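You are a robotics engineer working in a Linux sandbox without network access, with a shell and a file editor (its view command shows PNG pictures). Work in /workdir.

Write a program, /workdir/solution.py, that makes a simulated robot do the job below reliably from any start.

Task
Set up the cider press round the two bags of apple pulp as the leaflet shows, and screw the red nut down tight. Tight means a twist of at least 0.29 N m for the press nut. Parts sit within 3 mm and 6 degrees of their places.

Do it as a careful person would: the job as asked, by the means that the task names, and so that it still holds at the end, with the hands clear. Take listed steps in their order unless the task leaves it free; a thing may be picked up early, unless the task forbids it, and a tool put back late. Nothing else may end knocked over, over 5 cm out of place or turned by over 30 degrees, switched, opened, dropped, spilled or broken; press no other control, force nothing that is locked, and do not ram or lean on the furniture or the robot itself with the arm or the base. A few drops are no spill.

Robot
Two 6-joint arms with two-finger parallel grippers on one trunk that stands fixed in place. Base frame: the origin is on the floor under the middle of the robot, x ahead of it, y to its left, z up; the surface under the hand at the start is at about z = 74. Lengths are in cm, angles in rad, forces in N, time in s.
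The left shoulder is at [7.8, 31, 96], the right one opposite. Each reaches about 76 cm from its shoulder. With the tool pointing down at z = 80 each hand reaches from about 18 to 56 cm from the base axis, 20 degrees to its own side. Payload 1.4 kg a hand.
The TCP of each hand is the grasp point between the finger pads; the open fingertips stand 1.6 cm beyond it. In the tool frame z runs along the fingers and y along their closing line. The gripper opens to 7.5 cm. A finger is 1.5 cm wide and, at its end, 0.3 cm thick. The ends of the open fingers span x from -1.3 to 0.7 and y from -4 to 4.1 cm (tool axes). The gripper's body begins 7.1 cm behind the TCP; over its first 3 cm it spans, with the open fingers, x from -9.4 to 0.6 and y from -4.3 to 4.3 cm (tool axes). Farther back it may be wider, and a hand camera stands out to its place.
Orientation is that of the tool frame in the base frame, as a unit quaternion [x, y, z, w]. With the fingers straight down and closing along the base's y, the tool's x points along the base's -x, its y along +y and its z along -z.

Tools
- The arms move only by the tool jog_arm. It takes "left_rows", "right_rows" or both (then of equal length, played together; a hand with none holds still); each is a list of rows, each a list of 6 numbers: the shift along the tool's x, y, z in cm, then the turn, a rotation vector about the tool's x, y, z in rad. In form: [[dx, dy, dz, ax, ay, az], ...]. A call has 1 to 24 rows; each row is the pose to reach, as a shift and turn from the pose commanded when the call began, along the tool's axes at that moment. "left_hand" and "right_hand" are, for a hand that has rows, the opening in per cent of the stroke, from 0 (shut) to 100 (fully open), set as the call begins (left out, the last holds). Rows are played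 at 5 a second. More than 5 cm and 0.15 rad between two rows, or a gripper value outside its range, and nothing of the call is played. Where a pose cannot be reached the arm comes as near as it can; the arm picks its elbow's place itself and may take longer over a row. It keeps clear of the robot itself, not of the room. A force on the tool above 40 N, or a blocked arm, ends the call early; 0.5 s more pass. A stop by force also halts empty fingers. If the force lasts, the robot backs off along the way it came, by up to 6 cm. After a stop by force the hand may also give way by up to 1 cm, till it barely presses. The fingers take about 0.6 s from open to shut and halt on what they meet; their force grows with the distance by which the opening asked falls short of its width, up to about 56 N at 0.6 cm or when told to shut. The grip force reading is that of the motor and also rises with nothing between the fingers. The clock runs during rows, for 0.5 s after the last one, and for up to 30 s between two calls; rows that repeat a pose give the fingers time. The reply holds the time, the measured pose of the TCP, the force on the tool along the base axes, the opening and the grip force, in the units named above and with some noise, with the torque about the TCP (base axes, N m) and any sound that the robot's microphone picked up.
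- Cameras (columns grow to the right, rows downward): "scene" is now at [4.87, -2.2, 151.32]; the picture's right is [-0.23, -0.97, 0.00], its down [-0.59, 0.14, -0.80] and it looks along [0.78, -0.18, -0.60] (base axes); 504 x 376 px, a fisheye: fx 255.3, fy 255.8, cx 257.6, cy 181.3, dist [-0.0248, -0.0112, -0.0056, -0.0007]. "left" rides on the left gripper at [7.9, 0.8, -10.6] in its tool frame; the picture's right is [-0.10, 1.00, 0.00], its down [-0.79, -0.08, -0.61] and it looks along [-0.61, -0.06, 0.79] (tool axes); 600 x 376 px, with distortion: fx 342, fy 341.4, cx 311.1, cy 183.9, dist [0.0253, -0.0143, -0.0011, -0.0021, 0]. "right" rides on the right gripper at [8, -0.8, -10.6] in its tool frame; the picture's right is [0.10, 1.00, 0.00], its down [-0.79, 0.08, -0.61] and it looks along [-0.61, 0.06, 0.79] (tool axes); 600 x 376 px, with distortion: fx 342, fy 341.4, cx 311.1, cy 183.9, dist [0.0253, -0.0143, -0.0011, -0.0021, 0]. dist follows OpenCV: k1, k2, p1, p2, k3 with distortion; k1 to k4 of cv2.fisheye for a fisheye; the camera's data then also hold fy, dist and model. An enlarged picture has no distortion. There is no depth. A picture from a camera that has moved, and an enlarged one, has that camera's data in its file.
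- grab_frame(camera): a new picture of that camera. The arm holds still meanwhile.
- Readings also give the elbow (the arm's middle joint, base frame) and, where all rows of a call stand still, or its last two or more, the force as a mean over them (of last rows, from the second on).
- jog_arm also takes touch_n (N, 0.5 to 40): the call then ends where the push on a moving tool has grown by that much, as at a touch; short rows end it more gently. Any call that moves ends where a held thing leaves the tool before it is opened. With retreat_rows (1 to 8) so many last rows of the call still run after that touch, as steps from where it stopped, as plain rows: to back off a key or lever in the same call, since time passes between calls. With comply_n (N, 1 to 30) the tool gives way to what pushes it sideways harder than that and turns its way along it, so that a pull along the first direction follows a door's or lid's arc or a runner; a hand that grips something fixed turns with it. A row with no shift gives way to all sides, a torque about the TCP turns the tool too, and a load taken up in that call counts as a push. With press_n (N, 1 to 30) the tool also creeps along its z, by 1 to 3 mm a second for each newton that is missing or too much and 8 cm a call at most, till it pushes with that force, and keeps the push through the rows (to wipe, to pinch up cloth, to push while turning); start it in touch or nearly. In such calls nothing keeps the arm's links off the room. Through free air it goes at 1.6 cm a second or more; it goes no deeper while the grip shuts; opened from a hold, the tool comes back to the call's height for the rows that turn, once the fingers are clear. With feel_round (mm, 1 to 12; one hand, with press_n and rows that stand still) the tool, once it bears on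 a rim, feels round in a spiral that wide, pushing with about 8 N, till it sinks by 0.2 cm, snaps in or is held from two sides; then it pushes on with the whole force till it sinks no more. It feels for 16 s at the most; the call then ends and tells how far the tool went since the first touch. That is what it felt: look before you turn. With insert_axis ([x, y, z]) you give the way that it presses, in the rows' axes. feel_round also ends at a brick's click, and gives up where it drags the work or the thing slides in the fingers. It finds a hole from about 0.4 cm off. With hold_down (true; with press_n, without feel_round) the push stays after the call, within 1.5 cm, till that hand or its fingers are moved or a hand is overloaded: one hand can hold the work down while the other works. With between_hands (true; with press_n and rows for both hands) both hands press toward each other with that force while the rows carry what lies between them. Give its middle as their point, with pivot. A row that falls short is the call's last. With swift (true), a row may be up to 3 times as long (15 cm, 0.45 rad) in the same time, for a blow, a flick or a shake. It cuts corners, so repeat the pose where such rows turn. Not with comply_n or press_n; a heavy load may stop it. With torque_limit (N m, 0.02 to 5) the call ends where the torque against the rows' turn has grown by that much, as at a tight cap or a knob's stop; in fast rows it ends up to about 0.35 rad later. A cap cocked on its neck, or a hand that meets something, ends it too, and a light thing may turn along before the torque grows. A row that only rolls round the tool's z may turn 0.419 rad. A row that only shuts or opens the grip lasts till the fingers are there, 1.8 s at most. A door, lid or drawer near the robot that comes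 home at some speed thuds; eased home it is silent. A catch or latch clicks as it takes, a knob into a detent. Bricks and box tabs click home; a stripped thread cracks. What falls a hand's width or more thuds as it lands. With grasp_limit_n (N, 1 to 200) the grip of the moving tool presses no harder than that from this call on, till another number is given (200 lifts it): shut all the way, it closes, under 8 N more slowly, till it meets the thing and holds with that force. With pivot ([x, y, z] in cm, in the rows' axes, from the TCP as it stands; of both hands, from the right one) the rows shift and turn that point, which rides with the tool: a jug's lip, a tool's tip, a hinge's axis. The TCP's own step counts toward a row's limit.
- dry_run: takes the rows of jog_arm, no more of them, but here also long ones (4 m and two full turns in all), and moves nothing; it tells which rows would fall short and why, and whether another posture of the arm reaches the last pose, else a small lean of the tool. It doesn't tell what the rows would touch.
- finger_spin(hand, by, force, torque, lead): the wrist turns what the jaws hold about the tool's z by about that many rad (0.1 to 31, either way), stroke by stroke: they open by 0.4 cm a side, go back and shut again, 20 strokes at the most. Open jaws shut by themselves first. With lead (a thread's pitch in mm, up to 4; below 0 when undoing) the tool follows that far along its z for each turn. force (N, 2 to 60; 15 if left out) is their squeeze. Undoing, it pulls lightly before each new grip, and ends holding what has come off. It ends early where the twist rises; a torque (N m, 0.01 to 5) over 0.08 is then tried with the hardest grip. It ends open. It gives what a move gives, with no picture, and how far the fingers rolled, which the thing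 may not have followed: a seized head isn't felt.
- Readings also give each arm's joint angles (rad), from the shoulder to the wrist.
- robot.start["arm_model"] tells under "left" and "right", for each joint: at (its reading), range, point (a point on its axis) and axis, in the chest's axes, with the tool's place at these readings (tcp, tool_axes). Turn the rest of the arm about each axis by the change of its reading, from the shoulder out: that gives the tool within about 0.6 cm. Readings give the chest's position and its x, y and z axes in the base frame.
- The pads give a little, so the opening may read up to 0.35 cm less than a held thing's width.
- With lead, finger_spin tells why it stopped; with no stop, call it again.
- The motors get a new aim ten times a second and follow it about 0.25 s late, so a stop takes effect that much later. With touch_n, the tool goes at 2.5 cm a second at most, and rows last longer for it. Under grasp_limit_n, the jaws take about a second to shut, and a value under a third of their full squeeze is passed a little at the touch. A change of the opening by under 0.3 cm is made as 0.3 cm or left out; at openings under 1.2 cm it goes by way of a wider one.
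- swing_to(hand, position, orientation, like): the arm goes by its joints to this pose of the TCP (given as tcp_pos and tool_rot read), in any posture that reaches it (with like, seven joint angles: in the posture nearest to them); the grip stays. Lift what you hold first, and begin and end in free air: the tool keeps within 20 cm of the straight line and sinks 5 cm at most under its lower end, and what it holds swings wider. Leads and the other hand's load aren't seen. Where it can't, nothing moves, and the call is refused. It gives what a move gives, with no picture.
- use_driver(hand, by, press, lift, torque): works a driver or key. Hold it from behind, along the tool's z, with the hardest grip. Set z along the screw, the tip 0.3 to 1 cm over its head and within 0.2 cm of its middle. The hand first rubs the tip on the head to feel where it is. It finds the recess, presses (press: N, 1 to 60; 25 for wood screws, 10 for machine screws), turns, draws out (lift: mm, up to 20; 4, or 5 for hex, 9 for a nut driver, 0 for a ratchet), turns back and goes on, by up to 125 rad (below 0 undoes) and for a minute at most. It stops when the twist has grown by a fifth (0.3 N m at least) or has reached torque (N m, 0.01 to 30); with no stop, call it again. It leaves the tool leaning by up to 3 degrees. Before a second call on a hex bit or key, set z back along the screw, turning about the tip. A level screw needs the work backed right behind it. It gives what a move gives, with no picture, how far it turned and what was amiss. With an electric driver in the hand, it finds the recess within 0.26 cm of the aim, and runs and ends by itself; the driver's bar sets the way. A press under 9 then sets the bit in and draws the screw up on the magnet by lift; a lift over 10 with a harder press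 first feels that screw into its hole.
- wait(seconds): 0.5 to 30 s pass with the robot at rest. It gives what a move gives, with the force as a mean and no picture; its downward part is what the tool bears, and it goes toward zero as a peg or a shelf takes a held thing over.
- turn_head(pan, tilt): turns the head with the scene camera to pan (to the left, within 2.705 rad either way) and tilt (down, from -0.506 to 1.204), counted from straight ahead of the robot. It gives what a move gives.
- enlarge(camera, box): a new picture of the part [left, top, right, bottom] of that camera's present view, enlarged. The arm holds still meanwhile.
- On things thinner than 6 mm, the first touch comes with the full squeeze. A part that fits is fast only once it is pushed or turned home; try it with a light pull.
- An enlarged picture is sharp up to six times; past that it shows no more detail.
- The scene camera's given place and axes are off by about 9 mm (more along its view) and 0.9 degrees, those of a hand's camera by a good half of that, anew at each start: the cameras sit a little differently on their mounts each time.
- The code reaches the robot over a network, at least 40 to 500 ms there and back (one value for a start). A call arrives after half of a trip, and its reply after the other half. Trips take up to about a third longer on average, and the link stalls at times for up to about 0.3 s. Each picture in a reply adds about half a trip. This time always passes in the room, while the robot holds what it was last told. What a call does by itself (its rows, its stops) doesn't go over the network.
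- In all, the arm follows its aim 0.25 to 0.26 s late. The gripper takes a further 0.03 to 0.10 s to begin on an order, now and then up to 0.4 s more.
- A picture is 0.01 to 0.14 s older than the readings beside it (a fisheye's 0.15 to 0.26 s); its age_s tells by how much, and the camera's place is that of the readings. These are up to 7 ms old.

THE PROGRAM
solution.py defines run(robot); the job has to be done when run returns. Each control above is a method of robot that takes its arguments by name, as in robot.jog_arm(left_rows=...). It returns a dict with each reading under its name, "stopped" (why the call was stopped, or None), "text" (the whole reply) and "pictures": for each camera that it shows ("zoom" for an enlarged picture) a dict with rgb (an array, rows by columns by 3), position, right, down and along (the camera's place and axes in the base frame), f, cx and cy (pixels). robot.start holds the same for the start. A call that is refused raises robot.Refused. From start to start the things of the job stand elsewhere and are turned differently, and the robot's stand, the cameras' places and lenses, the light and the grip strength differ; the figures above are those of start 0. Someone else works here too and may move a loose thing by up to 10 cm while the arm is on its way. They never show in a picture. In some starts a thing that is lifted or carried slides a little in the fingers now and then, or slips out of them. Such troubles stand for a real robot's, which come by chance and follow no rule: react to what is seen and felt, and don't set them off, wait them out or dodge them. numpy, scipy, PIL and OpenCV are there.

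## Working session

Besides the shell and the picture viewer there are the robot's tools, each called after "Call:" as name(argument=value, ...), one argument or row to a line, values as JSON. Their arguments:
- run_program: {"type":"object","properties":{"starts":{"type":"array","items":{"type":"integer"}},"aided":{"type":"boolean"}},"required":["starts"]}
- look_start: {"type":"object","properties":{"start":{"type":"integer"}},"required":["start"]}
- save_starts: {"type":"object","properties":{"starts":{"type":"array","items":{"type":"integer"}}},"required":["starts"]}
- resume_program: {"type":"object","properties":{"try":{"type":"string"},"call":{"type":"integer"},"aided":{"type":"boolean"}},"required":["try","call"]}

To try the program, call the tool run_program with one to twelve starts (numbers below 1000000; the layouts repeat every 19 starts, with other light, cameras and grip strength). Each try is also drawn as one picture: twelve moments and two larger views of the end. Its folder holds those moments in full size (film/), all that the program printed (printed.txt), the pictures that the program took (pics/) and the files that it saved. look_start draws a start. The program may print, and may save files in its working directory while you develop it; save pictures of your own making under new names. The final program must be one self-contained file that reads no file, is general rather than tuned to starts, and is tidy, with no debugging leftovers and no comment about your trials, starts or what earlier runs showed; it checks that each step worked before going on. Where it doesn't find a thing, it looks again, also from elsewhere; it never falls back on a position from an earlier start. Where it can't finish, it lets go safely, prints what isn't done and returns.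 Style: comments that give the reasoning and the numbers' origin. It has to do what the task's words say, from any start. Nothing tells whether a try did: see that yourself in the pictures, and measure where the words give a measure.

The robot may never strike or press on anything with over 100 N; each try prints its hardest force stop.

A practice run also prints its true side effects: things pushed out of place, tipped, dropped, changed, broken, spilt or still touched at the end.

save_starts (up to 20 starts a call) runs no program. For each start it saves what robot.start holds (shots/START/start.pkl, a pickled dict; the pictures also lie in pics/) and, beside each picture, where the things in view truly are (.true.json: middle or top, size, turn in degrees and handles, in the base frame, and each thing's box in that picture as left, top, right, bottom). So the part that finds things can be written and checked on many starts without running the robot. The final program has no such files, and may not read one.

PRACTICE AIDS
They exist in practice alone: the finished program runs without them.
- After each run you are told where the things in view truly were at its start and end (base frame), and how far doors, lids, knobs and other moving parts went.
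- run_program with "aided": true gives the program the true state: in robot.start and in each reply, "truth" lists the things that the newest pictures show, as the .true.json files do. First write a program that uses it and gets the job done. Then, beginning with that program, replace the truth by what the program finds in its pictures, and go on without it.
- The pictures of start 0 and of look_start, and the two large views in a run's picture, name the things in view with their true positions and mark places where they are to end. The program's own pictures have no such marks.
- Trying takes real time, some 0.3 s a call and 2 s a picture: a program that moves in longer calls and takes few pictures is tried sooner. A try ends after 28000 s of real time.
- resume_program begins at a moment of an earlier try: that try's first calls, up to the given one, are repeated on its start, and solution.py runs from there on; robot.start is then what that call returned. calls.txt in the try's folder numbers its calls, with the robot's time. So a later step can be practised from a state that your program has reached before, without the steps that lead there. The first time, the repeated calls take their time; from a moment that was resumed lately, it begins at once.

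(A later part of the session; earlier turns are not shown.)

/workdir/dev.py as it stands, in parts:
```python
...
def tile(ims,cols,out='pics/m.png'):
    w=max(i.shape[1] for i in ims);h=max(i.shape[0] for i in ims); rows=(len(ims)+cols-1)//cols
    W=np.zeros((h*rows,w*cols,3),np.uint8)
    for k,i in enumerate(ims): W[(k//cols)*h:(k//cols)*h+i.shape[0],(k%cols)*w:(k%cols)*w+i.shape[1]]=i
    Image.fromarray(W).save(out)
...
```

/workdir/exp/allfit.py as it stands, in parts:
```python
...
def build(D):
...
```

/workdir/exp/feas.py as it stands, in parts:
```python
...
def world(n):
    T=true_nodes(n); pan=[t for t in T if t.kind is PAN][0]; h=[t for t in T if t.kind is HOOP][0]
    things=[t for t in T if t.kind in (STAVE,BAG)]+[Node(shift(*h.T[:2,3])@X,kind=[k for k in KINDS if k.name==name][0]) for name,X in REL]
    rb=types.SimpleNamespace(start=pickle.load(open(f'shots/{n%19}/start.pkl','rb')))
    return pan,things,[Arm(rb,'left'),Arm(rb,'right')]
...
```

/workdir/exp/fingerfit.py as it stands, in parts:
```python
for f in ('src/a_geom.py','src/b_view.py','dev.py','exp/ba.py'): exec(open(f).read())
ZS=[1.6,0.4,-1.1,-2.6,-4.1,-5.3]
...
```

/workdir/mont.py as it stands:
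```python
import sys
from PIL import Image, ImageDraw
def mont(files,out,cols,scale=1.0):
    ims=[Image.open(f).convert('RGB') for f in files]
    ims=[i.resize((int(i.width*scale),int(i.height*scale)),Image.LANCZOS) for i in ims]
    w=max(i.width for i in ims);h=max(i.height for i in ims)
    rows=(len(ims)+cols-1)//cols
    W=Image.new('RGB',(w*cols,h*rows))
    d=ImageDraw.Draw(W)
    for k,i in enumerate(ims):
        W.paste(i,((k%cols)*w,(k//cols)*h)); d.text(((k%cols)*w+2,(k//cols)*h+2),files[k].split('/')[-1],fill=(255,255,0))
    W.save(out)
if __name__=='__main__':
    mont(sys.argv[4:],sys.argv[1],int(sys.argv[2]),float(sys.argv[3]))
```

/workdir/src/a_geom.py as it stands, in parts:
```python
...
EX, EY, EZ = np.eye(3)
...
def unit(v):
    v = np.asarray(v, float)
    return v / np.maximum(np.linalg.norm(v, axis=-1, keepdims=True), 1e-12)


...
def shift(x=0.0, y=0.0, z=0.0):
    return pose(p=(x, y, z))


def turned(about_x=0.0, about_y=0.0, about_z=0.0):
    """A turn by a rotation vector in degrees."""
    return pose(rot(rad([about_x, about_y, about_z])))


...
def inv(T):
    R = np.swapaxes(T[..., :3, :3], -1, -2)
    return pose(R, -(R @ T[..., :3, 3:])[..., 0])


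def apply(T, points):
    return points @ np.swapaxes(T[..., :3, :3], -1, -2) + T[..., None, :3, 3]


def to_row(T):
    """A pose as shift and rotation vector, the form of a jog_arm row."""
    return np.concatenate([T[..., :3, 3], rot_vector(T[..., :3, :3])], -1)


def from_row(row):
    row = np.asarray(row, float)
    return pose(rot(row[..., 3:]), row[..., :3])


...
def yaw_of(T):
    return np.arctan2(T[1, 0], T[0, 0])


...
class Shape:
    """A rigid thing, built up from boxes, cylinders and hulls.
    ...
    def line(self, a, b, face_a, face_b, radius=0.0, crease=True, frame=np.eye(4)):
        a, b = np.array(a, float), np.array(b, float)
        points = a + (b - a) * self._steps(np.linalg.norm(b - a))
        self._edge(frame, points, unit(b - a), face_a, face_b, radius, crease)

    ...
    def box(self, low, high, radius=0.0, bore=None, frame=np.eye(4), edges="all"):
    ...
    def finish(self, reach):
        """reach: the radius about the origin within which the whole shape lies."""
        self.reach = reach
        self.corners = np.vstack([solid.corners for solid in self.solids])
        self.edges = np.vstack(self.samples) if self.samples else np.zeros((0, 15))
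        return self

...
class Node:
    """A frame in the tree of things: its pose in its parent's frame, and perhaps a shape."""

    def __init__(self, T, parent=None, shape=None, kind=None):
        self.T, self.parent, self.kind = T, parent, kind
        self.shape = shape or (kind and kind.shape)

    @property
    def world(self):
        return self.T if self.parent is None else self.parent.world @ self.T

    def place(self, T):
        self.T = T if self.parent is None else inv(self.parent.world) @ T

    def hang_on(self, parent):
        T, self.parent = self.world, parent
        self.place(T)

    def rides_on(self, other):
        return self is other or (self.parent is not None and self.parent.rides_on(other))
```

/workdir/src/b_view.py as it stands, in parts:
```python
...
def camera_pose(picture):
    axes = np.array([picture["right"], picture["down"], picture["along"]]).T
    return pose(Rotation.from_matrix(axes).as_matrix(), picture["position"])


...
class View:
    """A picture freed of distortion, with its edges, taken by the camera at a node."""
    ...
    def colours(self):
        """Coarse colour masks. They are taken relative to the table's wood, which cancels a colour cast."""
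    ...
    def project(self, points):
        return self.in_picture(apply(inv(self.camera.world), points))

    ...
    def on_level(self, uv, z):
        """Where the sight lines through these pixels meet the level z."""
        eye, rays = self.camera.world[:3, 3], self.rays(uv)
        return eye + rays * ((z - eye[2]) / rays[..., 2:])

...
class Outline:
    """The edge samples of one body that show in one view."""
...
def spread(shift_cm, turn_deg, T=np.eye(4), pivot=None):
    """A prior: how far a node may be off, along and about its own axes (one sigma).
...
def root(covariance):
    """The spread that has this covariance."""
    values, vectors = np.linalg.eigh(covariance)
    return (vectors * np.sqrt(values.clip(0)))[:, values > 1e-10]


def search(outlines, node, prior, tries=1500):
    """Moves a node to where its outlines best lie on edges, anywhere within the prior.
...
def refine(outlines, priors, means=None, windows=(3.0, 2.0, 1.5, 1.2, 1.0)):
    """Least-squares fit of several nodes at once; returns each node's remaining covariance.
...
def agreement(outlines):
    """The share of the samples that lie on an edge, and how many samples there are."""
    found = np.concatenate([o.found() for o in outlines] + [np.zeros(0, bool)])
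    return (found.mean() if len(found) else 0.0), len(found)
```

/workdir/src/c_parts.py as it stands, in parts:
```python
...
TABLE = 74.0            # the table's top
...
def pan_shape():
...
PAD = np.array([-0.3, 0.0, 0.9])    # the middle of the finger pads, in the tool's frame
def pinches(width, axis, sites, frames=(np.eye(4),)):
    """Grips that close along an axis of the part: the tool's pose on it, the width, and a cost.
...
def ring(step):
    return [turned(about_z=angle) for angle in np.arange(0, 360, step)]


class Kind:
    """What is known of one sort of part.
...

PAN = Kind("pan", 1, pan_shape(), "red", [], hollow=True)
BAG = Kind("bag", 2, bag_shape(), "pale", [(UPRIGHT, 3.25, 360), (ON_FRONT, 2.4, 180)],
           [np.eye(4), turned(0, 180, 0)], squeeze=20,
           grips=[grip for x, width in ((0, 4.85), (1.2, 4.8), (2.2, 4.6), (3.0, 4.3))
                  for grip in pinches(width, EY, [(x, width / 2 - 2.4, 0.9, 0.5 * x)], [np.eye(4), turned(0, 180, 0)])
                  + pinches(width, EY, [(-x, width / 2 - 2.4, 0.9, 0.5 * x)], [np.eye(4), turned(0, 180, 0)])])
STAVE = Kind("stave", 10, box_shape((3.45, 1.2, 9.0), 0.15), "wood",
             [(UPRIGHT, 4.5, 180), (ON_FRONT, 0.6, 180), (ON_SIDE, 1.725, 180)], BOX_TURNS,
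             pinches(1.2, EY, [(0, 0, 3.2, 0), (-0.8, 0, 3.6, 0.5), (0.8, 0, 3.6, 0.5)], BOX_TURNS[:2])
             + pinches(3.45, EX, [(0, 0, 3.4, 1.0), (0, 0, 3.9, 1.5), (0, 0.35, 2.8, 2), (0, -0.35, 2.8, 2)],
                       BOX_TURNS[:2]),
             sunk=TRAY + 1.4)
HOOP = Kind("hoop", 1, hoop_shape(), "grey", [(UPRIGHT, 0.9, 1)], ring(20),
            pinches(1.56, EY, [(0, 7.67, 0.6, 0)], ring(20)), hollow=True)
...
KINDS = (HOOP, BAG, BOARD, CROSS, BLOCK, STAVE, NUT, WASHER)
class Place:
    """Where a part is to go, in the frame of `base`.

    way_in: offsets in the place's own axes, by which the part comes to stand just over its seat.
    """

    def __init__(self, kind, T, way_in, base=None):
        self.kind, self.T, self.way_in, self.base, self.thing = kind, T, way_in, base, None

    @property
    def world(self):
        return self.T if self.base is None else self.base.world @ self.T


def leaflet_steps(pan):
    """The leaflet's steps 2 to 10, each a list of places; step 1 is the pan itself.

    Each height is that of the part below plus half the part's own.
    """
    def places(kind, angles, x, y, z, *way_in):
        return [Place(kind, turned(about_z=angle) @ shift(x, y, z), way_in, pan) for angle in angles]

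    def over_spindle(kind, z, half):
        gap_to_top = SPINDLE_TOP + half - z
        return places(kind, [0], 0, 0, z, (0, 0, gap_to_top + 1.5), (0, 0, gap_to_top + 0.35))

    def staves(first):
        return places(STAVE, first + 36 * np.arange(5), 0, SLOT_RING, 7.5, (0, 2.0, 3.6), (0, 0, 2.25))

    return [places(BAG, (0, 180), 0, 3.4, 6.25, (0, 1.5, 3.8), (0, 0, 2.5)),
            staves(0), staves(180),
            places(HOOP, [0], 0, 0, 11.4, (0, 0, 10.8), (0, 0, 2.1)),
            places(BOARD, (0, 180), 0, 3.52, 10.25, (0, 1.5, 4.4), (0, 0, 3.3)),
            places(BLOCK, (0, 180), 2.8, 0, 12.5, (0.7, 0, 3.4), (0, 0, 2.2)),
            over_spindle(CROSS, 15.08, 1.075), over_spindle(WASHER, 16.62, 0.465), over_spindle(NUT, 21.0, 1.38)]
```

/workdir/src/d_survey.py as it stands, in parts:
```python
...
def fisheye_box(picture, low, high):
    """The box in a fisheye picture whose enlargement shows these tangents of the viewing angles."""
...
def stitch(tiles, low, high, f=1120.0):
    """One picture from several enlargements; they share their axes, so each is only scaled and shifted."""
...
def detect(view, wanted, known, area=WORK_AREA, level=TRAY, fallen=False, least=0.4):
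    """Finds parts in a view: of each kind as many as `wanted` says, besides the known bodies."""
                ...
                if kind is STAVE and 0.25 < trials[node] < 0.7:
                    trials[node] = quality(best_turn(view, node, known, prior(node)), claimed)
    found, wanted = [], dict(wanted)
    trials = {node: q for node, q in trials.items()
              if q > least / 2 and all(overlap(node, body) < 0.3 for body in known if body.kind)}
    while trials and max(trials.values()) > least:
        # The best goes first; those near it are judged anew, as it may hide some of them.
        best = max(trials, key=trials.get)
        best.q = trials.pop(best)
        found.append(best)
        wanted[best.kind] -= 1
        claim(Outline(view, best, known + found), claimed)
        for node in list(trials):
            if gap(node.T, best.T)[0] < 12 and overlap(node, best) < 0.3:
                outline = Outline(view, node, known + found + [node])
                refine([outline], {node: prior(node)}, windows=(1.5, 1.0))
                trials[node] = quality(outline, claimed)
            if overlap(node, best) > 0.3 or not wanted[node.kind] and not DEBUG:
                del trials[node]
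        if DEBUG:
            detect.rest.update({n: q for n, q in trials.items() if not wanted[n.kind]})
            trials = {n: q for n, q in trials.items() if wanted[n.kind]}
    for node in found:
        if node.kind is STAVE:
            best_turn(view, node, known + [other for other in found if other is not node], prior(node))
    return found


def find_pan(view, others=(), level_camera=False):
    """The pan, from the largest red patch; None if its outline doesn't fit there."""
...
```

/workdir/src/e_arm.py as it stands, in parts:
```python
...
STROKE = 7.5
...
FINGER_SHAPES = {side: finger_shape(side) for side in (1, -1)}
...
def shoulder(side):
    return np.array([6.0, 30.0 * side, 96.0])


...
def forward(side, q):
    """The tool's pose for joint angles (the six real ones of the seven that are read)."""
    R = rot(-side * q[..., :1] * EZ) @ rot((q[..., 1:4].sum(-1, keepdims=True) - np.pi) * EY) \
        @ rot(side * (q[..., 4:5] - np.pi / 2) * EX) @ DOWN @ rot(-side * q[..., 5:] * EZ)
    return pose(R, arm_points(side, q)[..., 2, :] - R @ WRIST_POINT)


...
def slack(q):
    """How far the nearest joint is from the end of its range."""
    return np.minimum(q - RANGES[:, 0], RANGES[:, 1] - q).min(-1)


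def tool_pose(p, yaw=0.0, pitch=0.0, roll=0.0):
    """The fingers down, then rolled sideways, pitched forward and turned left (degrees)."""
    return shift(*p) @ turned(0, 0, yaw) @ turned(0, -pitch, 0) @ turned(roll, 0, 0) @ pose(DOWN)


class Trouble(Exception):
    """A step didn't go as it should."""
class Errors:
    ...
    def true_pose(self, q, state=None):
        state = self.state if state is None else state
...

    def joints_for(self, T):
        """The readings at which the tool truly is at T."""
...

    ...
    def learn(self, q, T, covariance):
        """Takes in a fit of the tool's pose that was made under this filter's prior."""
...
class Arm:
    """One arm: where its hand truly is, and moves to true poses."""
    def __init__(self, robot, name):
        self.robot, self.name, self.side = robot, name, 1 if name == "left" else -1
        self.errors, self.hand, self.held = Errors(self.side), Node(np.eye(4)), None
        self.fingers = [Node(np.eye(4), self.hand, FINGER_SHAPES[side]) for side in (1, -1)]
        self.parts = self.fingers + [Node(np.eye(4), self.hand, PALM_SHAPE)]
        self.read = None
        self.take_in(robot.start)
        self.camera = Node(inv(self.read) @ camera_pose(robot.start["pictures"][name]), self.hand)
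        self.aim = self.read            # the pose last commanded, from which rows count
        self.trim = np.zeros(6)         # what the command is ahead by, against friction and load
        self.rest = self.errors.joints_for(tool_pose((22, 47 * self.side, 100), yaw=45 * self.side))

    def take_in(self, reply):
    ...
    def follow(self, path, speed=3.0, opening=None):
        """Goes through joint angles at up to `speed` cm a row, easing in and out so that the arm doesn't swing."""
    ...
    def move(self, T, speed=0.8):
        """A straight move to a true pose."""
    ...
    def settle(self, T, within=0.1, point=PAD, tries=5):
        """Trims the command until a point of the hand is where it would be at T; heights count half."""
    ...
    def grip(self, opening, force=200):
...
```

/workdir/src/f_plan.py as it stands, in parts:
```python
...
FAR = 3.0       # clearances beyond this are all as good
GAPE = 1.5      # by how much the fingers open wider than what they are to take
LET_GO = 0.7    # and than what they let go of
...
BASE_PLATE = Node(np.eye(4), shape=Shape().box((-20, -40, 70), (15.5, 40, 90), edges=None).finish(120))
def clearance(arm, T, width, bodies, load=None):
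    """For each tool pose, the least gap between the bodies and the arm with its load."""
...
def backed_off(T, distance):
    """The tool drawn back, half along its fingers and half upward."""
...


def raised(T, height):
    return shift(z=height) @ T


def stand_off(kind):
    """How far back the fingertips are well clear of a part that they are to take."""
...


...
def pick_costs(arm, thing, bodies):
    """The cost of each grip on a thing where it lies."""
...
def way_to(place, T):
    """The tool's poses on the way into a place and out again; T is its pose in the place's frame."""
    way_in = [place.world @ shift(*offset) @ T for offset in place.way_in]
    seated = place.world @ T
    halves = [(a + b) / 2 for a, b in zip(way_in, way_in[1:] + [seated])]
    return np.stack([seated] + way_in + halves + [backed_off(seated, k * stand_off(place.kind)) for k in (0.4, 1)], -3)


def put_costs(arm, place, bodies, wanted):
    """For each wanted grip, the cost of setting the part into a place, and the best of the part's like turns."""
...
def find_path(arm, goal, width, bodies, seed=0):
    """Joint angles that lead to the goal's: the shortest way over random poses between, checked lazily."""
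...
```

```bash
cd /workdir; export OMP_NUM_THREADS=1 OPENBLAS_NUM_THREADS=1; cat > /tmp/t.py <<'E'
__name__='x'; exec(open('exp/feas.py').read())
def desc(G):
    c=apply(G,PAD[None])[0]; return '(%.1f %.1f %.1f|y%+d%+d|z%+.1f%+.1f%+.1f)'%(*c,round(G[0,1]),round(G[1,1]),*G[:3,2])
n=18
pan,things,arms=world(n); steps=leaflet_steps(pan); bodies=[pan,BASE_PLATE]+things
for k,kind in ((0,BAG),(4,BOARD)):
  for arm in arms:
    for p in steps[k]:
        c,tu=put_costs(arm,p,bodies,np.ones(len(kind.grips),bool)); ok=np.argsort(c)[:min(5,np.isfinite(c).sum())]
        print('put',arm.name,p.world[:2,3].round(),np.isfinite(c).sum(),*[desc(kind.grips[i])+'%.1f'%c[i] for i in ok if tu[i]==0])
    for t in things:
        if t.kind is kind:
            c=pick_costs(arm,t,bodies); ok=np.argsort(c)[:min(4,np.isfinite(c).sum())]
            print('pick',arm.name,t.world[:2,3].round(),round(np.degrees(yaw_of(t.world))),np.isfinite(c).sum(),*[desc(kind.grips[i])+'%.1f'%c[i] for i in ok])
E
python3 /tmp/t.py
```

```text
put left [35. -8.] 2 (-3.0 -0.2 0.9|y+0+1|z+0.7+0.0-0.7)3.2
put left [29. -9.] 0
pick left [40. 28.] 0 25 (0.0 0.0 -0.9|y+0+1|z-0.2+0.0-1.0)0.4 (0.0 0.0 -0.9|y+0+1|z-0.2+0.0-1.0)0.4 (0.0 0.0 0.9|y+0+1|z-0.2+0.0-1.0)0.4 (0.0 0.0 0.9|y+0+1|z-0.2+0.0-1.0)0.4
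pick left [25. 28.] 0 4 (-1.2 0.0 0.9|y+0+1|z-0.2+0.0-1.0)1.8 (-2.2 -0.1 0.9|y+0+1|z-0.2+0.0-1.0)2.7 (-2.2 -0.1 0.9|y+0+1|z-0.4+0.0-0.9)2.8 (-3.0 -0.2 0.9|y+0+1|z-0.4+0.0-0.9)3.6
put right [35. -8.] 26 (-3.0 -0.2 0.9|y+0-1|z+0.2+0.0-1.0)0.3 (3.0 -0.2 0.9|y+0+1|z-0.4+0.0-0.9)0.6 (3.0 -0.2 0.9|y+0+1|z-0.6+0.0-0.8)0.6
put right [29. -9.] 26 (3.0 -0.2 0.9|y+0+1|z-0.2+0.0-1.0)0.1 (-3.0 -0.2 0.9|y+0-1|z+0.6+0.0-0.8)0.8
pick right [40. 28.] 0 0
pick right [25. 28.] 0 0
put left [36. -8.] 1 (0.0 0.0 1.9|y+0+1|z+1.0+0.0-0.3)4.3
put left [28. -9.] 11 (0.0 0.9 1.9|y+1+0|z+0.0-0.4-0.9)0.6 (0.0 0.9 1.9|y-1+0|z+0.0-0.2-1.0)0.8 (0.0 0.0 1.9|y+1+0|z+0.0-0.4-0.9)0.9 (0.0 -0.9 1.8|y-1+0|z+0.0-0.4-0.9)1.0 (0.0 0.0 1.9|y-1+0|z+0.0-0.2-1.0)1.0
pick left [ 27. -45.] -90 0
pick left [ 27. -32.] -90 0
put right [36. -8.] 8 (0.0 0.0 1.9|y-1+0|z+0.0+0.0-1.0)0.0 (0.0 0.9 1.9|y-1+0|z+0.0+0.0-1.0)0.0 (0.0 -0.9 1.9|y-1+0|z+0.0+0.0-1.0)1.2 (0.0 0.9 1.9|y-1+0|z+0.0+0.2-1.0)1.3 (0.0 -0.9 1.9|y-1+0|z+0.0-0.2-1.0)1.4
put right [28. -9.] 6 (0.0 0.9 1.9|y+1+0|z+0.0-0.4-0.9)0.6 (0.0 0.0 1.9|y+1+0|z+0.0-0.4-0.9)0.9 (0.0 -0.9 1.9|y+1+0|z+0.0-0.4-0.9)1.5 (0.0 0.0 1.9|y+0-1|z+0.7+0.0-0.7)3.9 (0.0 0.0 1.9|y+0-1|z+0.9+0.0-0.5)4.1
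pick right [ 27. -45.] -90 23 (0.0 0.0 1.9|y-1+0|z+0.0+0.0-1.0)1.2 (0.0 0.0 1.9|y-1+0|z+0.0-0.2-1.0)1.3 (0.0 0.0 1.8|y-1+0|z+0.0-0.4-0.9)1.6 (0.0 -0.9 1.9|y-1+0|z+0.0+0.0-1.0)1.6
pick right [ 27. -32.] -90 16 (0.0 0.0 1.9|y-1+0|z+0.0-0.2-1.0)1.3 (0.0 0.0 1.8|y-1+0|z+0.0-0.4-0.9)1.6 (0.0 -0.9 1.9|y-1+0|z+0.0-0.2-1.0)1.7 (0.0 0.9 1.9|y-1+0|z+0.0-0.2-1.0)1.9
```

```bash
cd /workdir
python3 - <<'E'
s=open('src/d_survey.py').read()
s=s.replace("        best.q = trials.pop(best)\n","        del trials[best]\n").replace(" or not wanted[node.kind] and not DEBUG:"," or not wanted[node.kind]:")
a=s.index("        if DEBUG:"); b=s.index("    for node in found:\n        if node.kind is STAVE")
s=s[:a]+s[b:]
s+='''

def find_fence(view, things):
    """The foot of what stands behind the work, the leaflet above all, as a row of posts.

    It is whatever isn't wood and hangs together with the picture's upper edge.
    """
    other = (~view.colours["wood"]).reshape(view.size[::-1]).astype(np.uint8)
    other = cv2.morphologyEx(other, cv2.MORPH_CLOSE, np.ones((5, 5)))
    for thing in things:    # the parts and the tray round them are no part of it
        for uv in view.project(apply(thing.world, thing.kind.points[::5])):
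            cv2.circle(other, np.rint(uv).astype(int), 45, 0, -1)
    labels = cv2.connectedComponents(cv2.morphologyEx(other, cv2.MORPH_OPEN, np.ones((13, 13))))[1]
    uv = np.argwhere(np.isin(labels, labels[0]) & (labels > 0))[::3, ::-1]
    feet, fence = view.on_level(uv.astype(float), TABLE), Shape()
    for y in np.arange(-75, 30, 3.0):
        x = feet[np.abs(feet[:, 1] - y) < 1.5, 0].min(initial=95)
        fence.box((x, y - 1.5, TABLE), (x + 12, y + 1.5, TABLE + 8), edges=None)
        fence.box((x + 1.5, y - 1.5, TABLE), (x + 12, y + 1.5, TABLE + 27), edges=None)    # it leans back
    return Node(np.eye(4), shape=fence.finish(200))
'''
open('src/d_survey.py','w').write(s)
s=open('src/a_geom.py').read()
s=s.replace('''    """A frame in the tree of things: its pose in its parent's frame, and perhaps a shape."""
''','''    """A frame in the tree of things: its pose in its parent's frame, and perhaps a shape.

    doubt: for a part, the spread within which its pose is known.
    """
''').replace("        self.T, self.parent, self.kind = T, parent, kind\n","        self.T, self.parent, self.kind, self.doubt = T, parent, kind, None\n")
open('src/a_geom.py','w').write(s)
s=open('src/c_parts.py').read()
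s=s.replace('''PAN = Kind("pan", 1, pan_shape(), "red", [], hollow=True)''','''PAN = Kind("pan", 1, pan_shape(), "red", [], hollow=True,
           grips=[grip for grip in pinches(1.4, EY, [(0, 0, z, 0.1 * z) for z in (9, 13, 17.5)], ring(20))
                  if grip[0][2, 2] < -0.25])''')
s=s.replace('''    way_in: offsets in the place's own axes, by which the part comes to stand just over its seat.
    """

    def __init__(self, kind, T, way_in, base=None):
        self.kind, self.T, self.way_in, self.base, self.thing = kind, T, way_in, base, None
''','''    way_in: offsets in the place's own axes, by which the part comes to stand just over its seat.
    drop: how far over its seat it may be let go, as it is guided there already.
    """

    def __init__(self, kind, T, way_in, base=None, drop=0.0):
        self.kind, self.T, self.way_in, self.base, self.drop = kind, T, way_in, base, drop
        self.thing = None
''')
s=s.replace('''    def places(kind, angles, x, y, z, *way_in):
        return [Place(kind, turned(about_z=angle) @ shift(x, y, z), way_in, pan) for angle in angles]''','''    def places(kind, angles, x, y, z, *way_in, drop=0.0):
        return [Place(kind, turned(about_z=angle) @ shift(x, y, z), way_in, pan, drop) for angle in angles]''')
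s=s.replace("(0, 0, 10.8), (0, 0, 2.1))","(0, 0, 10.8), (0, 0, 2.1), drop=0.9)")
open('src/c_parts.py','w').write(s)
s=open('src/f_plan.py').read()
s=s.replace("    seated = place.world @ T\n","    seated = place.world @ shift(z=place.drop) @ T\n")
open('src/f_plan.py','w').write(s)
E
cat > src/g_bench.py <<'E'


# --------------------------------------------------------------------------
# What is where: kept up to date from the scene camera and the hands' cameras
# --------------------------------------------------------------------------

class Bench:
    """The robot and the things before it. The world is the scene camera's, levelled on the pan."""

    def __init__(self, robot):
        self.robot = robot
        self.arms = [Arm(robot, "left"), Arm(robot, "right")]
        self.eye, self.view, self.pan, self.fence, self.things = None, None, None, None, []

    def obstacles(self, *ignored):
        known = [BASE_PLATE, self.fence, self.pan] + self.things
        return [body for body in known if body and body not in ignored + tuple(arm.held for arm in self.arms)]

    def travel(self, arm, q, opening=None):
        """Takes an arm to joint angles by a free way, after the other has made room."""
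        for other in self.arms:
            if other is not arm and q is not arm.rest:
                self.park(other)
        width = arm.width if opening is None else max(arm.width, opening)
        path = find_path(arm, q, width, self.obstacles())
        arm.trim = arm.trim * (arm.held is not None) * np.r_[EZ, 0, 0, 0]
        arm.follow(path, opening=opening)

    def park(self, arm):
        if np.abs(arm.q - arm.rest).max() > 0.1:
            self.travel(arm, arm.rest)

    def panorama(self):
        """The whole table in eight enlargements, with both arms out of the way."""
        for arm in self.arms:
            self.park(arm)
        if self.eye is None:
            self.robot.turn_head(pan=0.0, tilt=1.0)
        whole = self.robot.grab_frame(camera="scene")["pictures"]["scene"]
        tiles = [self.robot.enlarge(camera="scene", box=fisheye_box(whole, centre - 0.225, centre + 0.225))
                 for centre in np.array(list(itertools.product((-0.6, -0.2, 0.2, 0.6), (-0.2, 0.22))))]
        picture = stitch([tile["pictures"]["zoom"] for tile in tiles], (-0.81, -0.41), (0.81, 0.43))
        self.eye = self.eye or Node(camera_pose(picture))
        self.view = View(picture, self.eye)
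        return self.view

    def survey(self):
        """Checks every known thing against a new panorama, and looks for those that are missing."""
        view = self.panorama()
        self.relocate_pan(view)
        for thing in list(self.things):
            others = [body for body in [self.pan] + self.things if body is not thing]
            probe = Node(thing.world, kind=thing.kind)
            share, count = agreement([settle(view, probe, others, spread((0.15, 0.15, 0), (0, 0, 2), probe.T))])
            if count > 25 and share < 0.5:
                self.things.remove(thing)
        for fallen in (False, True):
            wanted = {kind: kind.count - sum(thing.kind is kind for thing in self.things) for kind in KINDS}
            for thing in detect(view, wanted, [self.pan] + self.things, fallen=fallen):
                # It may stand on a tray or beside one, and so lie nearer or farther along the line of sight.
                sight = thing.T[:3, :3].T @ unit(thing.T[:3, 3] - self.eye.T[:3, 3])
                lean = 5 if fallen else 0.3
                thing.doubt = np.c_[spread((0.15, 0.15, 0.05), (lean, lean, 4), thing.T), 0.4 * np.r_[sight, 0, 0, 0]]
                self.things.append(thing)
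        self.fence = find_fence(view, [self.pan] + self.things)

    def relocate_pan(self, view):
        inside = [thing for thing in self.things if thing.parent is self.pan]
        if self.pan:
            start = self.pan.T
            outline = settle(view, self.pan, self.things, spread((0.3, 0.3, 0), (0, 0, 1.5)))
            if agreement([outline])[0] > 0.7:
                return
            self.pan.T = start
        found = find_pan(view, level_camera=self.pan is None)
        if found is None:
            raise Trouble("the pan isn't to be seen")
        self.pan = self.pan or found
        self.pan.T, self.pan.doubt = found.T, spread((0.04, 0.04, 0), (0, 0, 0.15))

    def grab(self, arm):
        return self.robot.grab_frame(camera=arm.name)["pictures"][arm.name]

    def look(self, arm, focus=None, prior=None, picture=None):
        """Fits the hand's pose, and one thing's within a prior, to a picture of the hand's camera.

        Returns the share of that thing's outline which is found, and the same for all the rest.
        """
        view = View(picture or self.grab(arm), arm.camera)
        bodies = [self.pan] + self.things + arm.parts
        eye = arm.camera.world[:3, 3]
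        around = [body for body in [self.pan] + self.things
                  if body is not focus and np.linalg.norm(body.world[:3, 3] - eye) < 45]
        priors = {arm.hand: root(arm.errors.prior(arm.q)[0]), **{body: body.doubt for body in around}}
        if focus:
            priors[focus] = focus.doubt if prior is None else prior
        means = {node: node.T for node in priors}
        size = np.abs(priors[arm.hand][3:]).max()
        for scale in (1, 0.35) if size > 0.015 else (1,):
            search([Outline(view, body, bodies) for body in around], arm.hand, scale * priors[arm.hand], 800)
        if focus:
            for scale in (1, 0.3):
                search([Outline(view, focus, bodies)], focus, scale * priors[focus], 800)
        outlines = {body: Outline(view, body, bodies) for body in around + [focus] * bool(focus)}
        covariances = refine(list(outlines.values()), priors, means)
        share, count = agreement([outlines.pop(focus)] if focus else [])
        share *= min(count / 20, 1)
        rest, count = agreement(outlines.values())
        rest = rest if count > 40 else share
        self.note(arm, view, focus, share, rest, means, covariances)
        if rest > 0.55:
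            arm.errors.learn(arm.q, arm.hand.T, covariances[arm.hand])
        arm.hand.T = arm.errors.true_pose(arm.q)
        for node in around + [focus] * bool(focus):
            if node is focus and share > 0.55:
                node.doubt = root(2 * covariances[node])
            elif node is not self.pan or rest <= 0.55:
                node.T = means[node]
        return share, rest

    def note(self, *args):
        pass

    def calibrate(self, arm):
        """Learns the arm's errors from views of the pan, and the camera's mount from its own fingers."""
        target = self.pan.T[:3, 3] + 4 * EZ
        heading = np.degrees(np.arctan2(*(target - shoulder(arm.side))[1::-1]))
        shots = []
        for opening, turn, pitch, roll in ((2.5, 0, 30, 0), (5.0, 25, 12, 15), (3.5, -25, 20, -15)):
            # The pan is to lie some 30 cm before the camera, in the part of the picture above the fingers.
            T = np.array([tool_pose(target, heading + turn, pitch + more, roll) @ shift(5, 0, -back)
                          for more in (0, 12, 24) for back in (24, 21, 18)])
            good = (slack(arm.errors.joints_for(T)) > 0.12) & (clearance(arm, T, STROKE, self.obstacles()) >= FAR)
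            if good.any():
                self.travel(arm, arm.errors.joints_for(T[good.argmax()]), opening)
                arm.take_in(self.robot.wait(seconds=0.7))
                shots.append((self.grab(arm), arm.width))
                self.fit_mount(arm, shots)
                self.look(arm, picture=shots[-1][0])

    def fit_mount(self, arm, shots):
        hand = Node(np.eye(4))
        camera, prior = Node(arm.camera.T, hand), spread(0.45, 0.3)
        rigs = [(View(picture, camera), [Node(shift(y=side * width / 2), hand, FINGER_SHAPES[side]) for side in (1, -1)])
                for picture, width in shots]

        def outlines():
            return [Outline(view, finger, fingers) for view, fingers in rigs for finger in fingers]

        for scale in (1.1, 0.6, 0.2) if len(shots) == 1 else (0.2,):
            search(outlines(), camera, scale * prior)
        refine(outlines(), {camera: prior}, {camera: arm.mount})
        print("mount", to_row(inv(arm.mount) @ camera.T), agreement(outlines()))
        arm.camera.T = camera.T
E
python3 - <<'E'
s=open('/workdir/src/e_arm.py').read()
s=s.replace('''        self.camera = Node(inv(self.read) @ camera_pose(robot.start["pictures"][name]), self.hand)
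''','''        self.mount = inv(self.read) @ camera_pose(robot.start["pictures"][name])    # as it is said to be
        self.camera = Node(self.mount, self.hand)
''')
open('/workdir/src/e_arm.py','w').write(s)
E
cat > src/h_work.py <<'E'


# --------------------------------------------------------------------------
# Taking a part and setting it into a place
# --------------------------------------------------------------------------

def pick(bench, arm, thing, grip):
    """Takes a thing by one of its grips and lifts it clear."""
    kind = thing.kind
    width = kind.widths[grip]
    opening = min(width + GAPE, STROKE)

    def target():
        return thing.world @ kind.grips[grip]

    bench.travel(arm, arm.errors.joints_for(backed_off(target(), stand_off(kind))), opening)
    for distance, doubt in ((stand_off(kind), spread((0.3, 0.3, 0), (0, 0, 3), thing.world)), (2.0, np.zeros((6, 0)))):
        arm.move(backed_off(target(), distance))
        arm.settle(backed_off(target(), distance), 0.25)
        if bench.look(arm, thing, np.c_[thing.doubt, doubt])[0] < 0.55:
            raise Trouble(f"the {kind.name} isn't where it was seen")
    arm.move(backed_off(target(), 0.4), 0.5)
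    arm.settle(backed_off(target(), 0.4), 0.15)
    arm.move(target(), 0.4)
    arm.settle(target(), 0.1, tries=3)
    hold = inv(arm.hand.T) @ thing.world
    arm.grip(0, kind.squeeze)
    print("  gripped", arm.width, width, arm.reply[arm.name + "_gripper_force"])
    if abs(arm.width - width) > 0.6:
        arm.grip(opening)
        raise Trouble(f"the fingers didn't close on the {kind.name}")
    # The pads square the part up and centre it; along their faces it stays as it was.
    off = to_row(hold @ kind.grips[grip]) * [1, 0, 1, 0, 1, 0]
    thing.parent, thing.T, arm.held = arm.hand, from_row(off) @ inv(kind.grips[grip]), thing
    arm.move(raised(arm.hand.T, 3.0))


def check_hold(bench, arm, first):
    """Looks how the held thing lies in the fingers, and where the hand is."""
    thing = arm.held
    loose = 3 if thing.kind in (BAG, HOOP, PAN) else 1
    usual = spread((0.15, 0.04 * loose, 0.15), (0.5 * loose, 1.2 * loose, 0.5 * loose), thing.T, PAD)
    slid = spread((0.5, 0.1, 0.6), (loose, 6, loose), thing.T, PAD)
    picture = bench.grab(arm)
    for prior in (usual if first else np.c_[thing.doubt, 0.4 * usual], slid):
        share, rest = bench.look(arm, thing, prior, picture)
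        if share > 0.6:
            break
    else:
        raise Trouble(f"the {thing.kind.name} isn't in the fingers as it was")
    if rest < 0.55:
        raise Trouble("the press isn't where it was seen")


def lower(arm, target, height, end, point):
    """Creeps down from a height over the target to another; returns the height at which the hand stays.

    The arm is soft: when it falls 5 mm behind, it pushes with a few newtons, and that ends it.
    """
    start = height
    while height > end + 1e-6:
        height = max(end, height - (0.2 if start - height < 1.0 else 0.5))
        arm.follow([arm.errors.joints_for(raised(target, height))], 0.4)
        miss = arm.miss(raised(target, height), point)
        print("   h %.2f" % height, miss[:3], arm.force)
        if miss[2] < -0.5:
            break
        if miss[2] > -0.25:
            arm.trim[:2] += 0.7 * miss[:2]
    return -arm.miss(target, point)[2]


def put(bench, arm, place, turn):
    """Sets the held thing into a place, lets go, and looks at it; turn is one of its like turns."""
    thing, kind = arm.held, place.kind

    def target(offset=(0, 0, 0)):
        return place.world @ shift(*offset) @ kind.alike[turn] @ inv(thing.T)

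    def foot():
        points = apply(thing.T, kind.points)
        heights = points @ arm.hand.T[2, :3]
        return points[heights < heights.min() + 0.5].mean(0)

    bench.travel(arm, arm.errors.joints_for(target(place.way_in[0])))
    for k, offset in enumerate(place.way_in):
        arm.move(target(offset))
        arm.settle(target(offset), 0.2, foot())
        check_hold(bench, arm, k == 0)
    hover = place.way_in[-1][2]
    arm.settle(raised(target(), hover), 0.06, foot(), 8)
    left = lower(arm, target(), hover, place.drop - 0.3, foot())
    print("  left", left)
    if left > place.drop + 0.4:
        raise Trouble(f"the {kind.name} doesn't go down into its place")
    release(bench, arm, place.base)
    thing.T = place.T @ kind.alike[turn]
    thing.doubt = spread((0.15, 0.15, 0.15), 2)
    arm.move(backed_off(arm.hand.T, stand_off(kind)))
    share, _ = bench.look(arm, thing)
    print("  placed", kind.name, "%.2f" % share, to_row(inv(place.T) @ thing.T @ inv(kind.alike[turn])) * [1, 1, 1, 57, 57, 57])
    place.thing = thing


def release(bench, arm, base):
    thing, arm.held = arm.held, None
    # The command is eased to where the hand is, or the arm would spring when the fingers open.
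    arm.trim[:] = 0
    arm.follow([arm.q], 0.4)
    thing.hang_on(base)
    arm.grip(min(arm.width + LET_GO + 0.1, STROKE))
E
cat > exp/dbg.py <<'E'
import pickle, time
np.set_printoptions(precision=2,suppress=True,linewidth=190)
_count=[0]
def _draw(view,outlines,s=1.5):
    im=cv2.resize(view.rgb,None,fx=s,fy=s,interpolation=cv2.INTER_CUBIC)
    for o in outlines:
        if not len(o.index): continue
        for uv,n,f in zip(o.uv,o.normals,o.found()):
            p=(uv+0.5)*s-0.5; t=np.array([n[1],-n[0]])*1.2
            cv2.line(im,tuple(np.int32((p-t)*16)),tuple(np.int32((p+t)*16)),(0,255,0) if f else (0,0,255),1,cv2.LINE_AA,4)
    return im
def _note(self,arm,view,focus,share,rest,means,cov):
    _count[0]+=1; bodies=[self.pan]+self.things+arm.parts
    cv2.imwrite('L%03d.jpg'%_count[0],_draw(view,[Outline(view,b,bodies) for b in bodies])[...,::-1],[1,88])
    k=[1,1,1,57.3,57.3,57.3]
    print('  L%d t%.0f'%(_count[0],arm.reply['clock']),arm.name[0],'%.2f %.2f'%(share,rest),'hand',to_row(inv(means[arm.hand])@arm.hand.T)*k,*((focus.kind.name,to_row(inv(means[focus])@focus.T)*k,np.sqrt(np.diag(cov[focus]))[:3]) if focus else ()))
Bench.note=_note
_survey=Bench.survey
def _s(self):
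    t=time.process_time()
    try: _survey(self)
    finally:
        _count[0]+=1; b=[self.pan]+self.things
        if self.pan: cv2.imwrite('L%03d.jpg'%_count[0],_draw(self.view,[Outline(self.view,x,b) for x in b],1)[...,::-1],[1,88])
        print('  L%d survey %d things %.0fs'%(_count[0],len(self.things),time.process_time()-t))
Bench.survey=_s
E
cat > build.py <<'E'
import glob,sys
s=''.join(open(f).read() for f in sorted(glob.glob('src/*.py')))+''.join('\n\n'+open(f).read() for f in sys.argv[1:])
open('solution.py','w').write(s); compile(s,'solution.py','exec'); print(len(s.splitlines()),'lines')
E
cat > exp/e8.py <<'E'
def direct(bench,place,loose):
    opts=[]; bodies=bench.obstacles()
    for arm in bench.arms:
        pc={t:pick_costs(arm,t,[b for b in bodies]) for t in loose}
        wanted=np.isfinite(list(pc.values())).any(0)
        if wanted.any():
            c,turns=put_costs(arm,place,[b for b in bodies if b.kind is not PAN or place.kind is not PAN],wanted)
            opts+=[((c+x).min(),t,arm,(c+x).argmin(),turns) for t,x in pc.items()]
    c,t,arm,g,turns=min(opts,key=lambda o:o[0])
    print(place.kind.name,arm.name,'cost %.1f'%c,t.world[:3,3])
    if not np.isfinite(c): return
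    pick(bench,arm,t,g); put(bench,arm,place,turns[g])
def run(robot):
    bench=Bench(robot); bench.survey()
    for arm in bench.arms: bench.calibrate(arm)
    steps=leaflet_steps(bench.pan)
    for place in steps[0]+steps[1][1:4]:
        direct(bench,place,[t for t in bench.things if t.kind is place.kind and t.parent is None])
E
python3 build.py exp/dbg.py exp/e8.py
```

```text
1756 lines
```

Call:
run_program(
  starts=[17],
)

```text
start 17: the program crashed; ended at 112 s after 47 calls; force stops 0; side effects: press bag is still touched; picture: runs/015_start17/film.png
truly, at the start (base frame, cm): press pan middle [40.3, -2.2, 83.8], turned -94.0 degrees; oak stave middle [45.8, 30.2, 78.9], turned -19.0 degrees; oak stave middle [35.8, 23.5, 78.9], turned -91.0 degrees; oak stave middle [44.7, 25.8, 78.9], turned -126.0 degrees; oak stave middle [36.6, 33.6, 78.9], turned 38.0 degrees; oak stave middle [53.8, 23.3, 78.9], turned -91.0 degrees; oak stave middle [29.7, 16.6, 78.9], turned -91.0 degrees; oak stave middle [35.7, 16.5, 78.9], turned -91.0 degrees; oak stave middle [43.9, 15.6, 78.9], turned 97.0 degrees; oak stave middle [47.7, 16.4, 78.9], turned -91.0 degrees; oak stave middle [65.0, 11.1, 78.5], turned 13.0 degrees; basket hoop middle [49.6, -36.4, 75.3], turned -92.0 degrees; pulp bag middle [52.0, 36.1, 77.6], turned 171.0 degrees; half board middle [36.8, -38.7, 76.1], turned -92.0 degrees; press block middle [30.2, -24.3, 75.9], turned -2.0 degrees; pulp bag middle [28.5, 34.7, 77.6], turned 73.0 degrees
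truly, at the end (base frame, cm): press pan middle [40.3, -2.2, 83.8], turned -94.0 degrees; oak stave middle [45.8, 30.2, 78.9], turned -19.0 degrees; oak stave middle [35.8, 23.5, 78.9], turned -91.0 degrees; oak stave middle [44.7, 25.8, 78.9], turned -126.0 degrees; oak stave middle [36.6, 33.6, 78.9], turned 38.0 degrees; oak stave middle [53.8, 23.3, 78.9], turned -91.0 degrees; oak stave middle [29.7, 16.6, 78.9], turned -91.0 degrees; oak stave middle [35.7, 16.5, 78.9], turned -91.0 degrees; oak stave middle [43.9, 15.6, 78.9], turned 97.0 degrees; oak stave middle [47.7, 16.4, 78.9], turned -91.0 degrees; oak stave middle [65.0, 11.1, 78.5], turned 13.0 degrees; basket hoop middle [49.6, -36.4, 75.3], turned -92.0 degrees; pulp bag middle [52.0, 36.1, 77.6], turned 171.0 degrees; half board middle [36.8, -38.7, 76.1], turned -92.0 degrees; press block middle [30.2, -24.3, 75.9], turned -2.0 degrees; pulp bag middle [28.4, 34.3, 80.0], turned 73.0 degrees
  L1 survey 20 things 29s
mount [ 0.1   0.11  0.29  0.   -0.   -0.  ] (np.float64(0.8423423423423423), 222)
  L2 t46 l 0.00 0.82 hand [ 1.11  1.14 -0.41 -2.2   1.45 -1.01]
mount [ 0.1   0.12  0.32  0.   -0.   -0.01] (np.float64(0.8920704845814978), 454)
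  L3 t50 l 0.00 0.86 hand [ 0.09 -0.09  0.22 -0.07  0.33 -0.09]
mount [ 0.1   0.12  0.32  0.   -0.   -0.01] (np.float64(0.8602941176470589), 680)
  L4 t56 l 0.00 0.86 hand [-0.22 -0.01 -0.2  -0.07  0.13  0.  ]
mount [ 0.77  0.31 -0.2  -0.    0.    0.01] (np.float64(0.8526785714285714), 224)
  L5 t70 r 0.00 0.88 hand [-1.05  1.31 -0.17 -1.25 -2.95 -2.63]
mount [ 0.76  0.3  -0.17 -0.    0.    0.01] (np.float64(0.8318965517241379), 464)
  L6 t74 r 0.00 0.86 hand [-0.09 -0.08  0.12  0.15 -0.2  -0.27]
mount [ 0.76  0.29 -0.17 -0.    0.    0.01] (np.float64(0.8345221112696148), 701)
  L7 t80 r 0.00 0.88 hand [0.04 0.14 0.08 0.32 0.3  0.02]
bag left cost 4.1 [27.84 35.89 77.65]
  L8 t99 l 1.00 0.93 hand [-0.04  0.2   0.06 -0.03 -0.26 -0.09] bag [ 0.05 -0.05 -0.06  0.    0.   -0.11] [0.12 0.11 0.16]
  L9 t103 l 0.96 0.97 hand [-0.01 -0.03  0.03  0.09 -0.15 -0.03] bag [ 0.03 -0.08  0.01  0.   -0.   -0.32] [0.09 0.09 0.14]
  gripped 4.55 4.3 17.5
Traceback (most recent call last):
  File "solution.py", line 1756, in run
    direct(bench,place,[t for t in bench.things if t.kind is place.kind and t.parent is None])
    ~~~~~~^^^^^^^^^^^^^^^^^^^^^^^^^^^^^^^^^^^^^^^^^^^^^^^^^^^^^^^^^^^^^^^^^^^^^^^^^^^^^^^^^^^^
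  File "solution.py", line 1750, in direct
    pick(bench,arm,t,g); put(bench,arm,place,turns[g])
                         ~~~^^^^^^^^^^^^^^^^^^^^^^^^^^
  File "solution.py", line 1682, in put
    bench.travel(arm, arm.errors.joints_for(target(place.way_in[0])))
    ~~~~~~~~~~~~^^^^^^^^^^^^^^^^^^^^^^^^^^^^^^^^^^^^^^^^^^^^^^^^^^^^^
  File "solution.py", line 1468, in travel
    path = find_path(arm, q, width, self.obstacles())
  File "solution.py", line 1442, in find_path
    return find_path(arm, goal, width, bodies, seed + 1)
  File "solution.py", line 1442, in find_path
    return find_path(arm, goal, width, bodies, seed + 1)
  File "solution.py", line 1443, in find_path
    raise Trouble(f"no free way for the {arm.name} arm")
<run_path>.Trouble: no free way for the left arm
```

```bash
cd /workdir; export OMP_NUM_THREADS=1 OPENBLAS_NUM_THREADS=1; python3 mont.py pics/m.png 2 0.8 runs/015_start17/L00{2,6,8,9}.jpg; cat > /tmp/t.py <<'E'
__name__='x'; exec(open('exp/feas.py').read())
pan,things,arms=world(17); steps=leaflet_steps(pan); bodies=[pan,BASE_PLATE]+things; arm=arms[0]
t=[t for t in things if t.kind is BAG and t.T[0,3]<30][0]; p=steps[0][0]
pc=pick_costs(arm,t,bodies); c,tu=put_costs(arm,p,bodies,np.isfinite(pc)); g=(c+pc).argmin()
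G=BAG.grips[g]; A=raised(t.world@G,3); B=p.world@shift(*p.way_in[0])@BAG.alike[tu[g]]@G
arm.q=arm.errors.joints_for(A); q=arm.errors.joints_for(B); print(A,B,arm.q,q)
t.T=inv(G); arm.held=t; bodies.remove(t)
Q=arm.q+np.outer(np.linspace(0,1,21),q-arm.q); T=forward(1,Q)
print(clearance(arm,T,4.5,bodies,t))
for h in (2,4,7,10): print(h,[(clearance(arm,raised(X,h)[None],4.5,bodies,t),slack(arm.errors.joints_for(raised(X,h)))) for X in (A,B)])
t0=time.time(); print(find_path(arm,q,4.5,bodies),time.time()-t0)
E
python3 /tmp/t.py 2>&1 | tail -22
```

```text
[[ 0.267  0.956  0.119 27.835]
 [ 0.874 -0.292  0.389 31.67 ]
 [ 0.407  0.    -0.914 82.444]
 [ 0.     0.     0.     1.   ]] [[-0.064 -0.998 -0.028 44.955]
 [-0.911  0.07  -0.406  0.574]
 [ 0.407  0.    -0.914 85.894]
 [ 0.     0.     0.     1.   ]] [ 0.433  0.095  2.572  0.534  1.986 -1.422] [0.44  0.714 1.478 0.791 1.182 1.972]
[ 1.367  1.008  1.467  0.969 -0.161 -0.23  -0.553 -0.818 -1.046 -0.596 -0.587 -0.915 -0.893 -0.305 -0.952 -0.755 -0.316 -0.234  0.687 -0.266  1.78 ]
2 [(array([2.481]), np.float64(0.5151880516914904)), (array([1.78]), np.float64(0.08695061828660644))]
4 [(array([3.]), np.float64(0.555602312497617)), (array([1.78]), np.float64(0.08695061828660644))]
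7 [(array([3.]), np.float64(0.6277048340686773)), (array([1.78]), np.float64(0.08695061828660644))]
10 [(array([3.]), np.float64(0.5001724613322294)), (array([1.808]), np.float64(0.08695061828660644))]
Traceback (most recent call last):
  File "/tmp/t.py", line 11, in <module>
    t0=time.time(); print(find_path(arm,q,4.5,bodies),time.time()-t0)
                          ~~~~~~~~~^^^^^^^^^^^^^^^^^^
  File "<string>", line 151, in find_path
  File "<string>", line 151, in find_path
  File "<string>", line 152, in find_path
x.Trouble: no free way for the left arm
```

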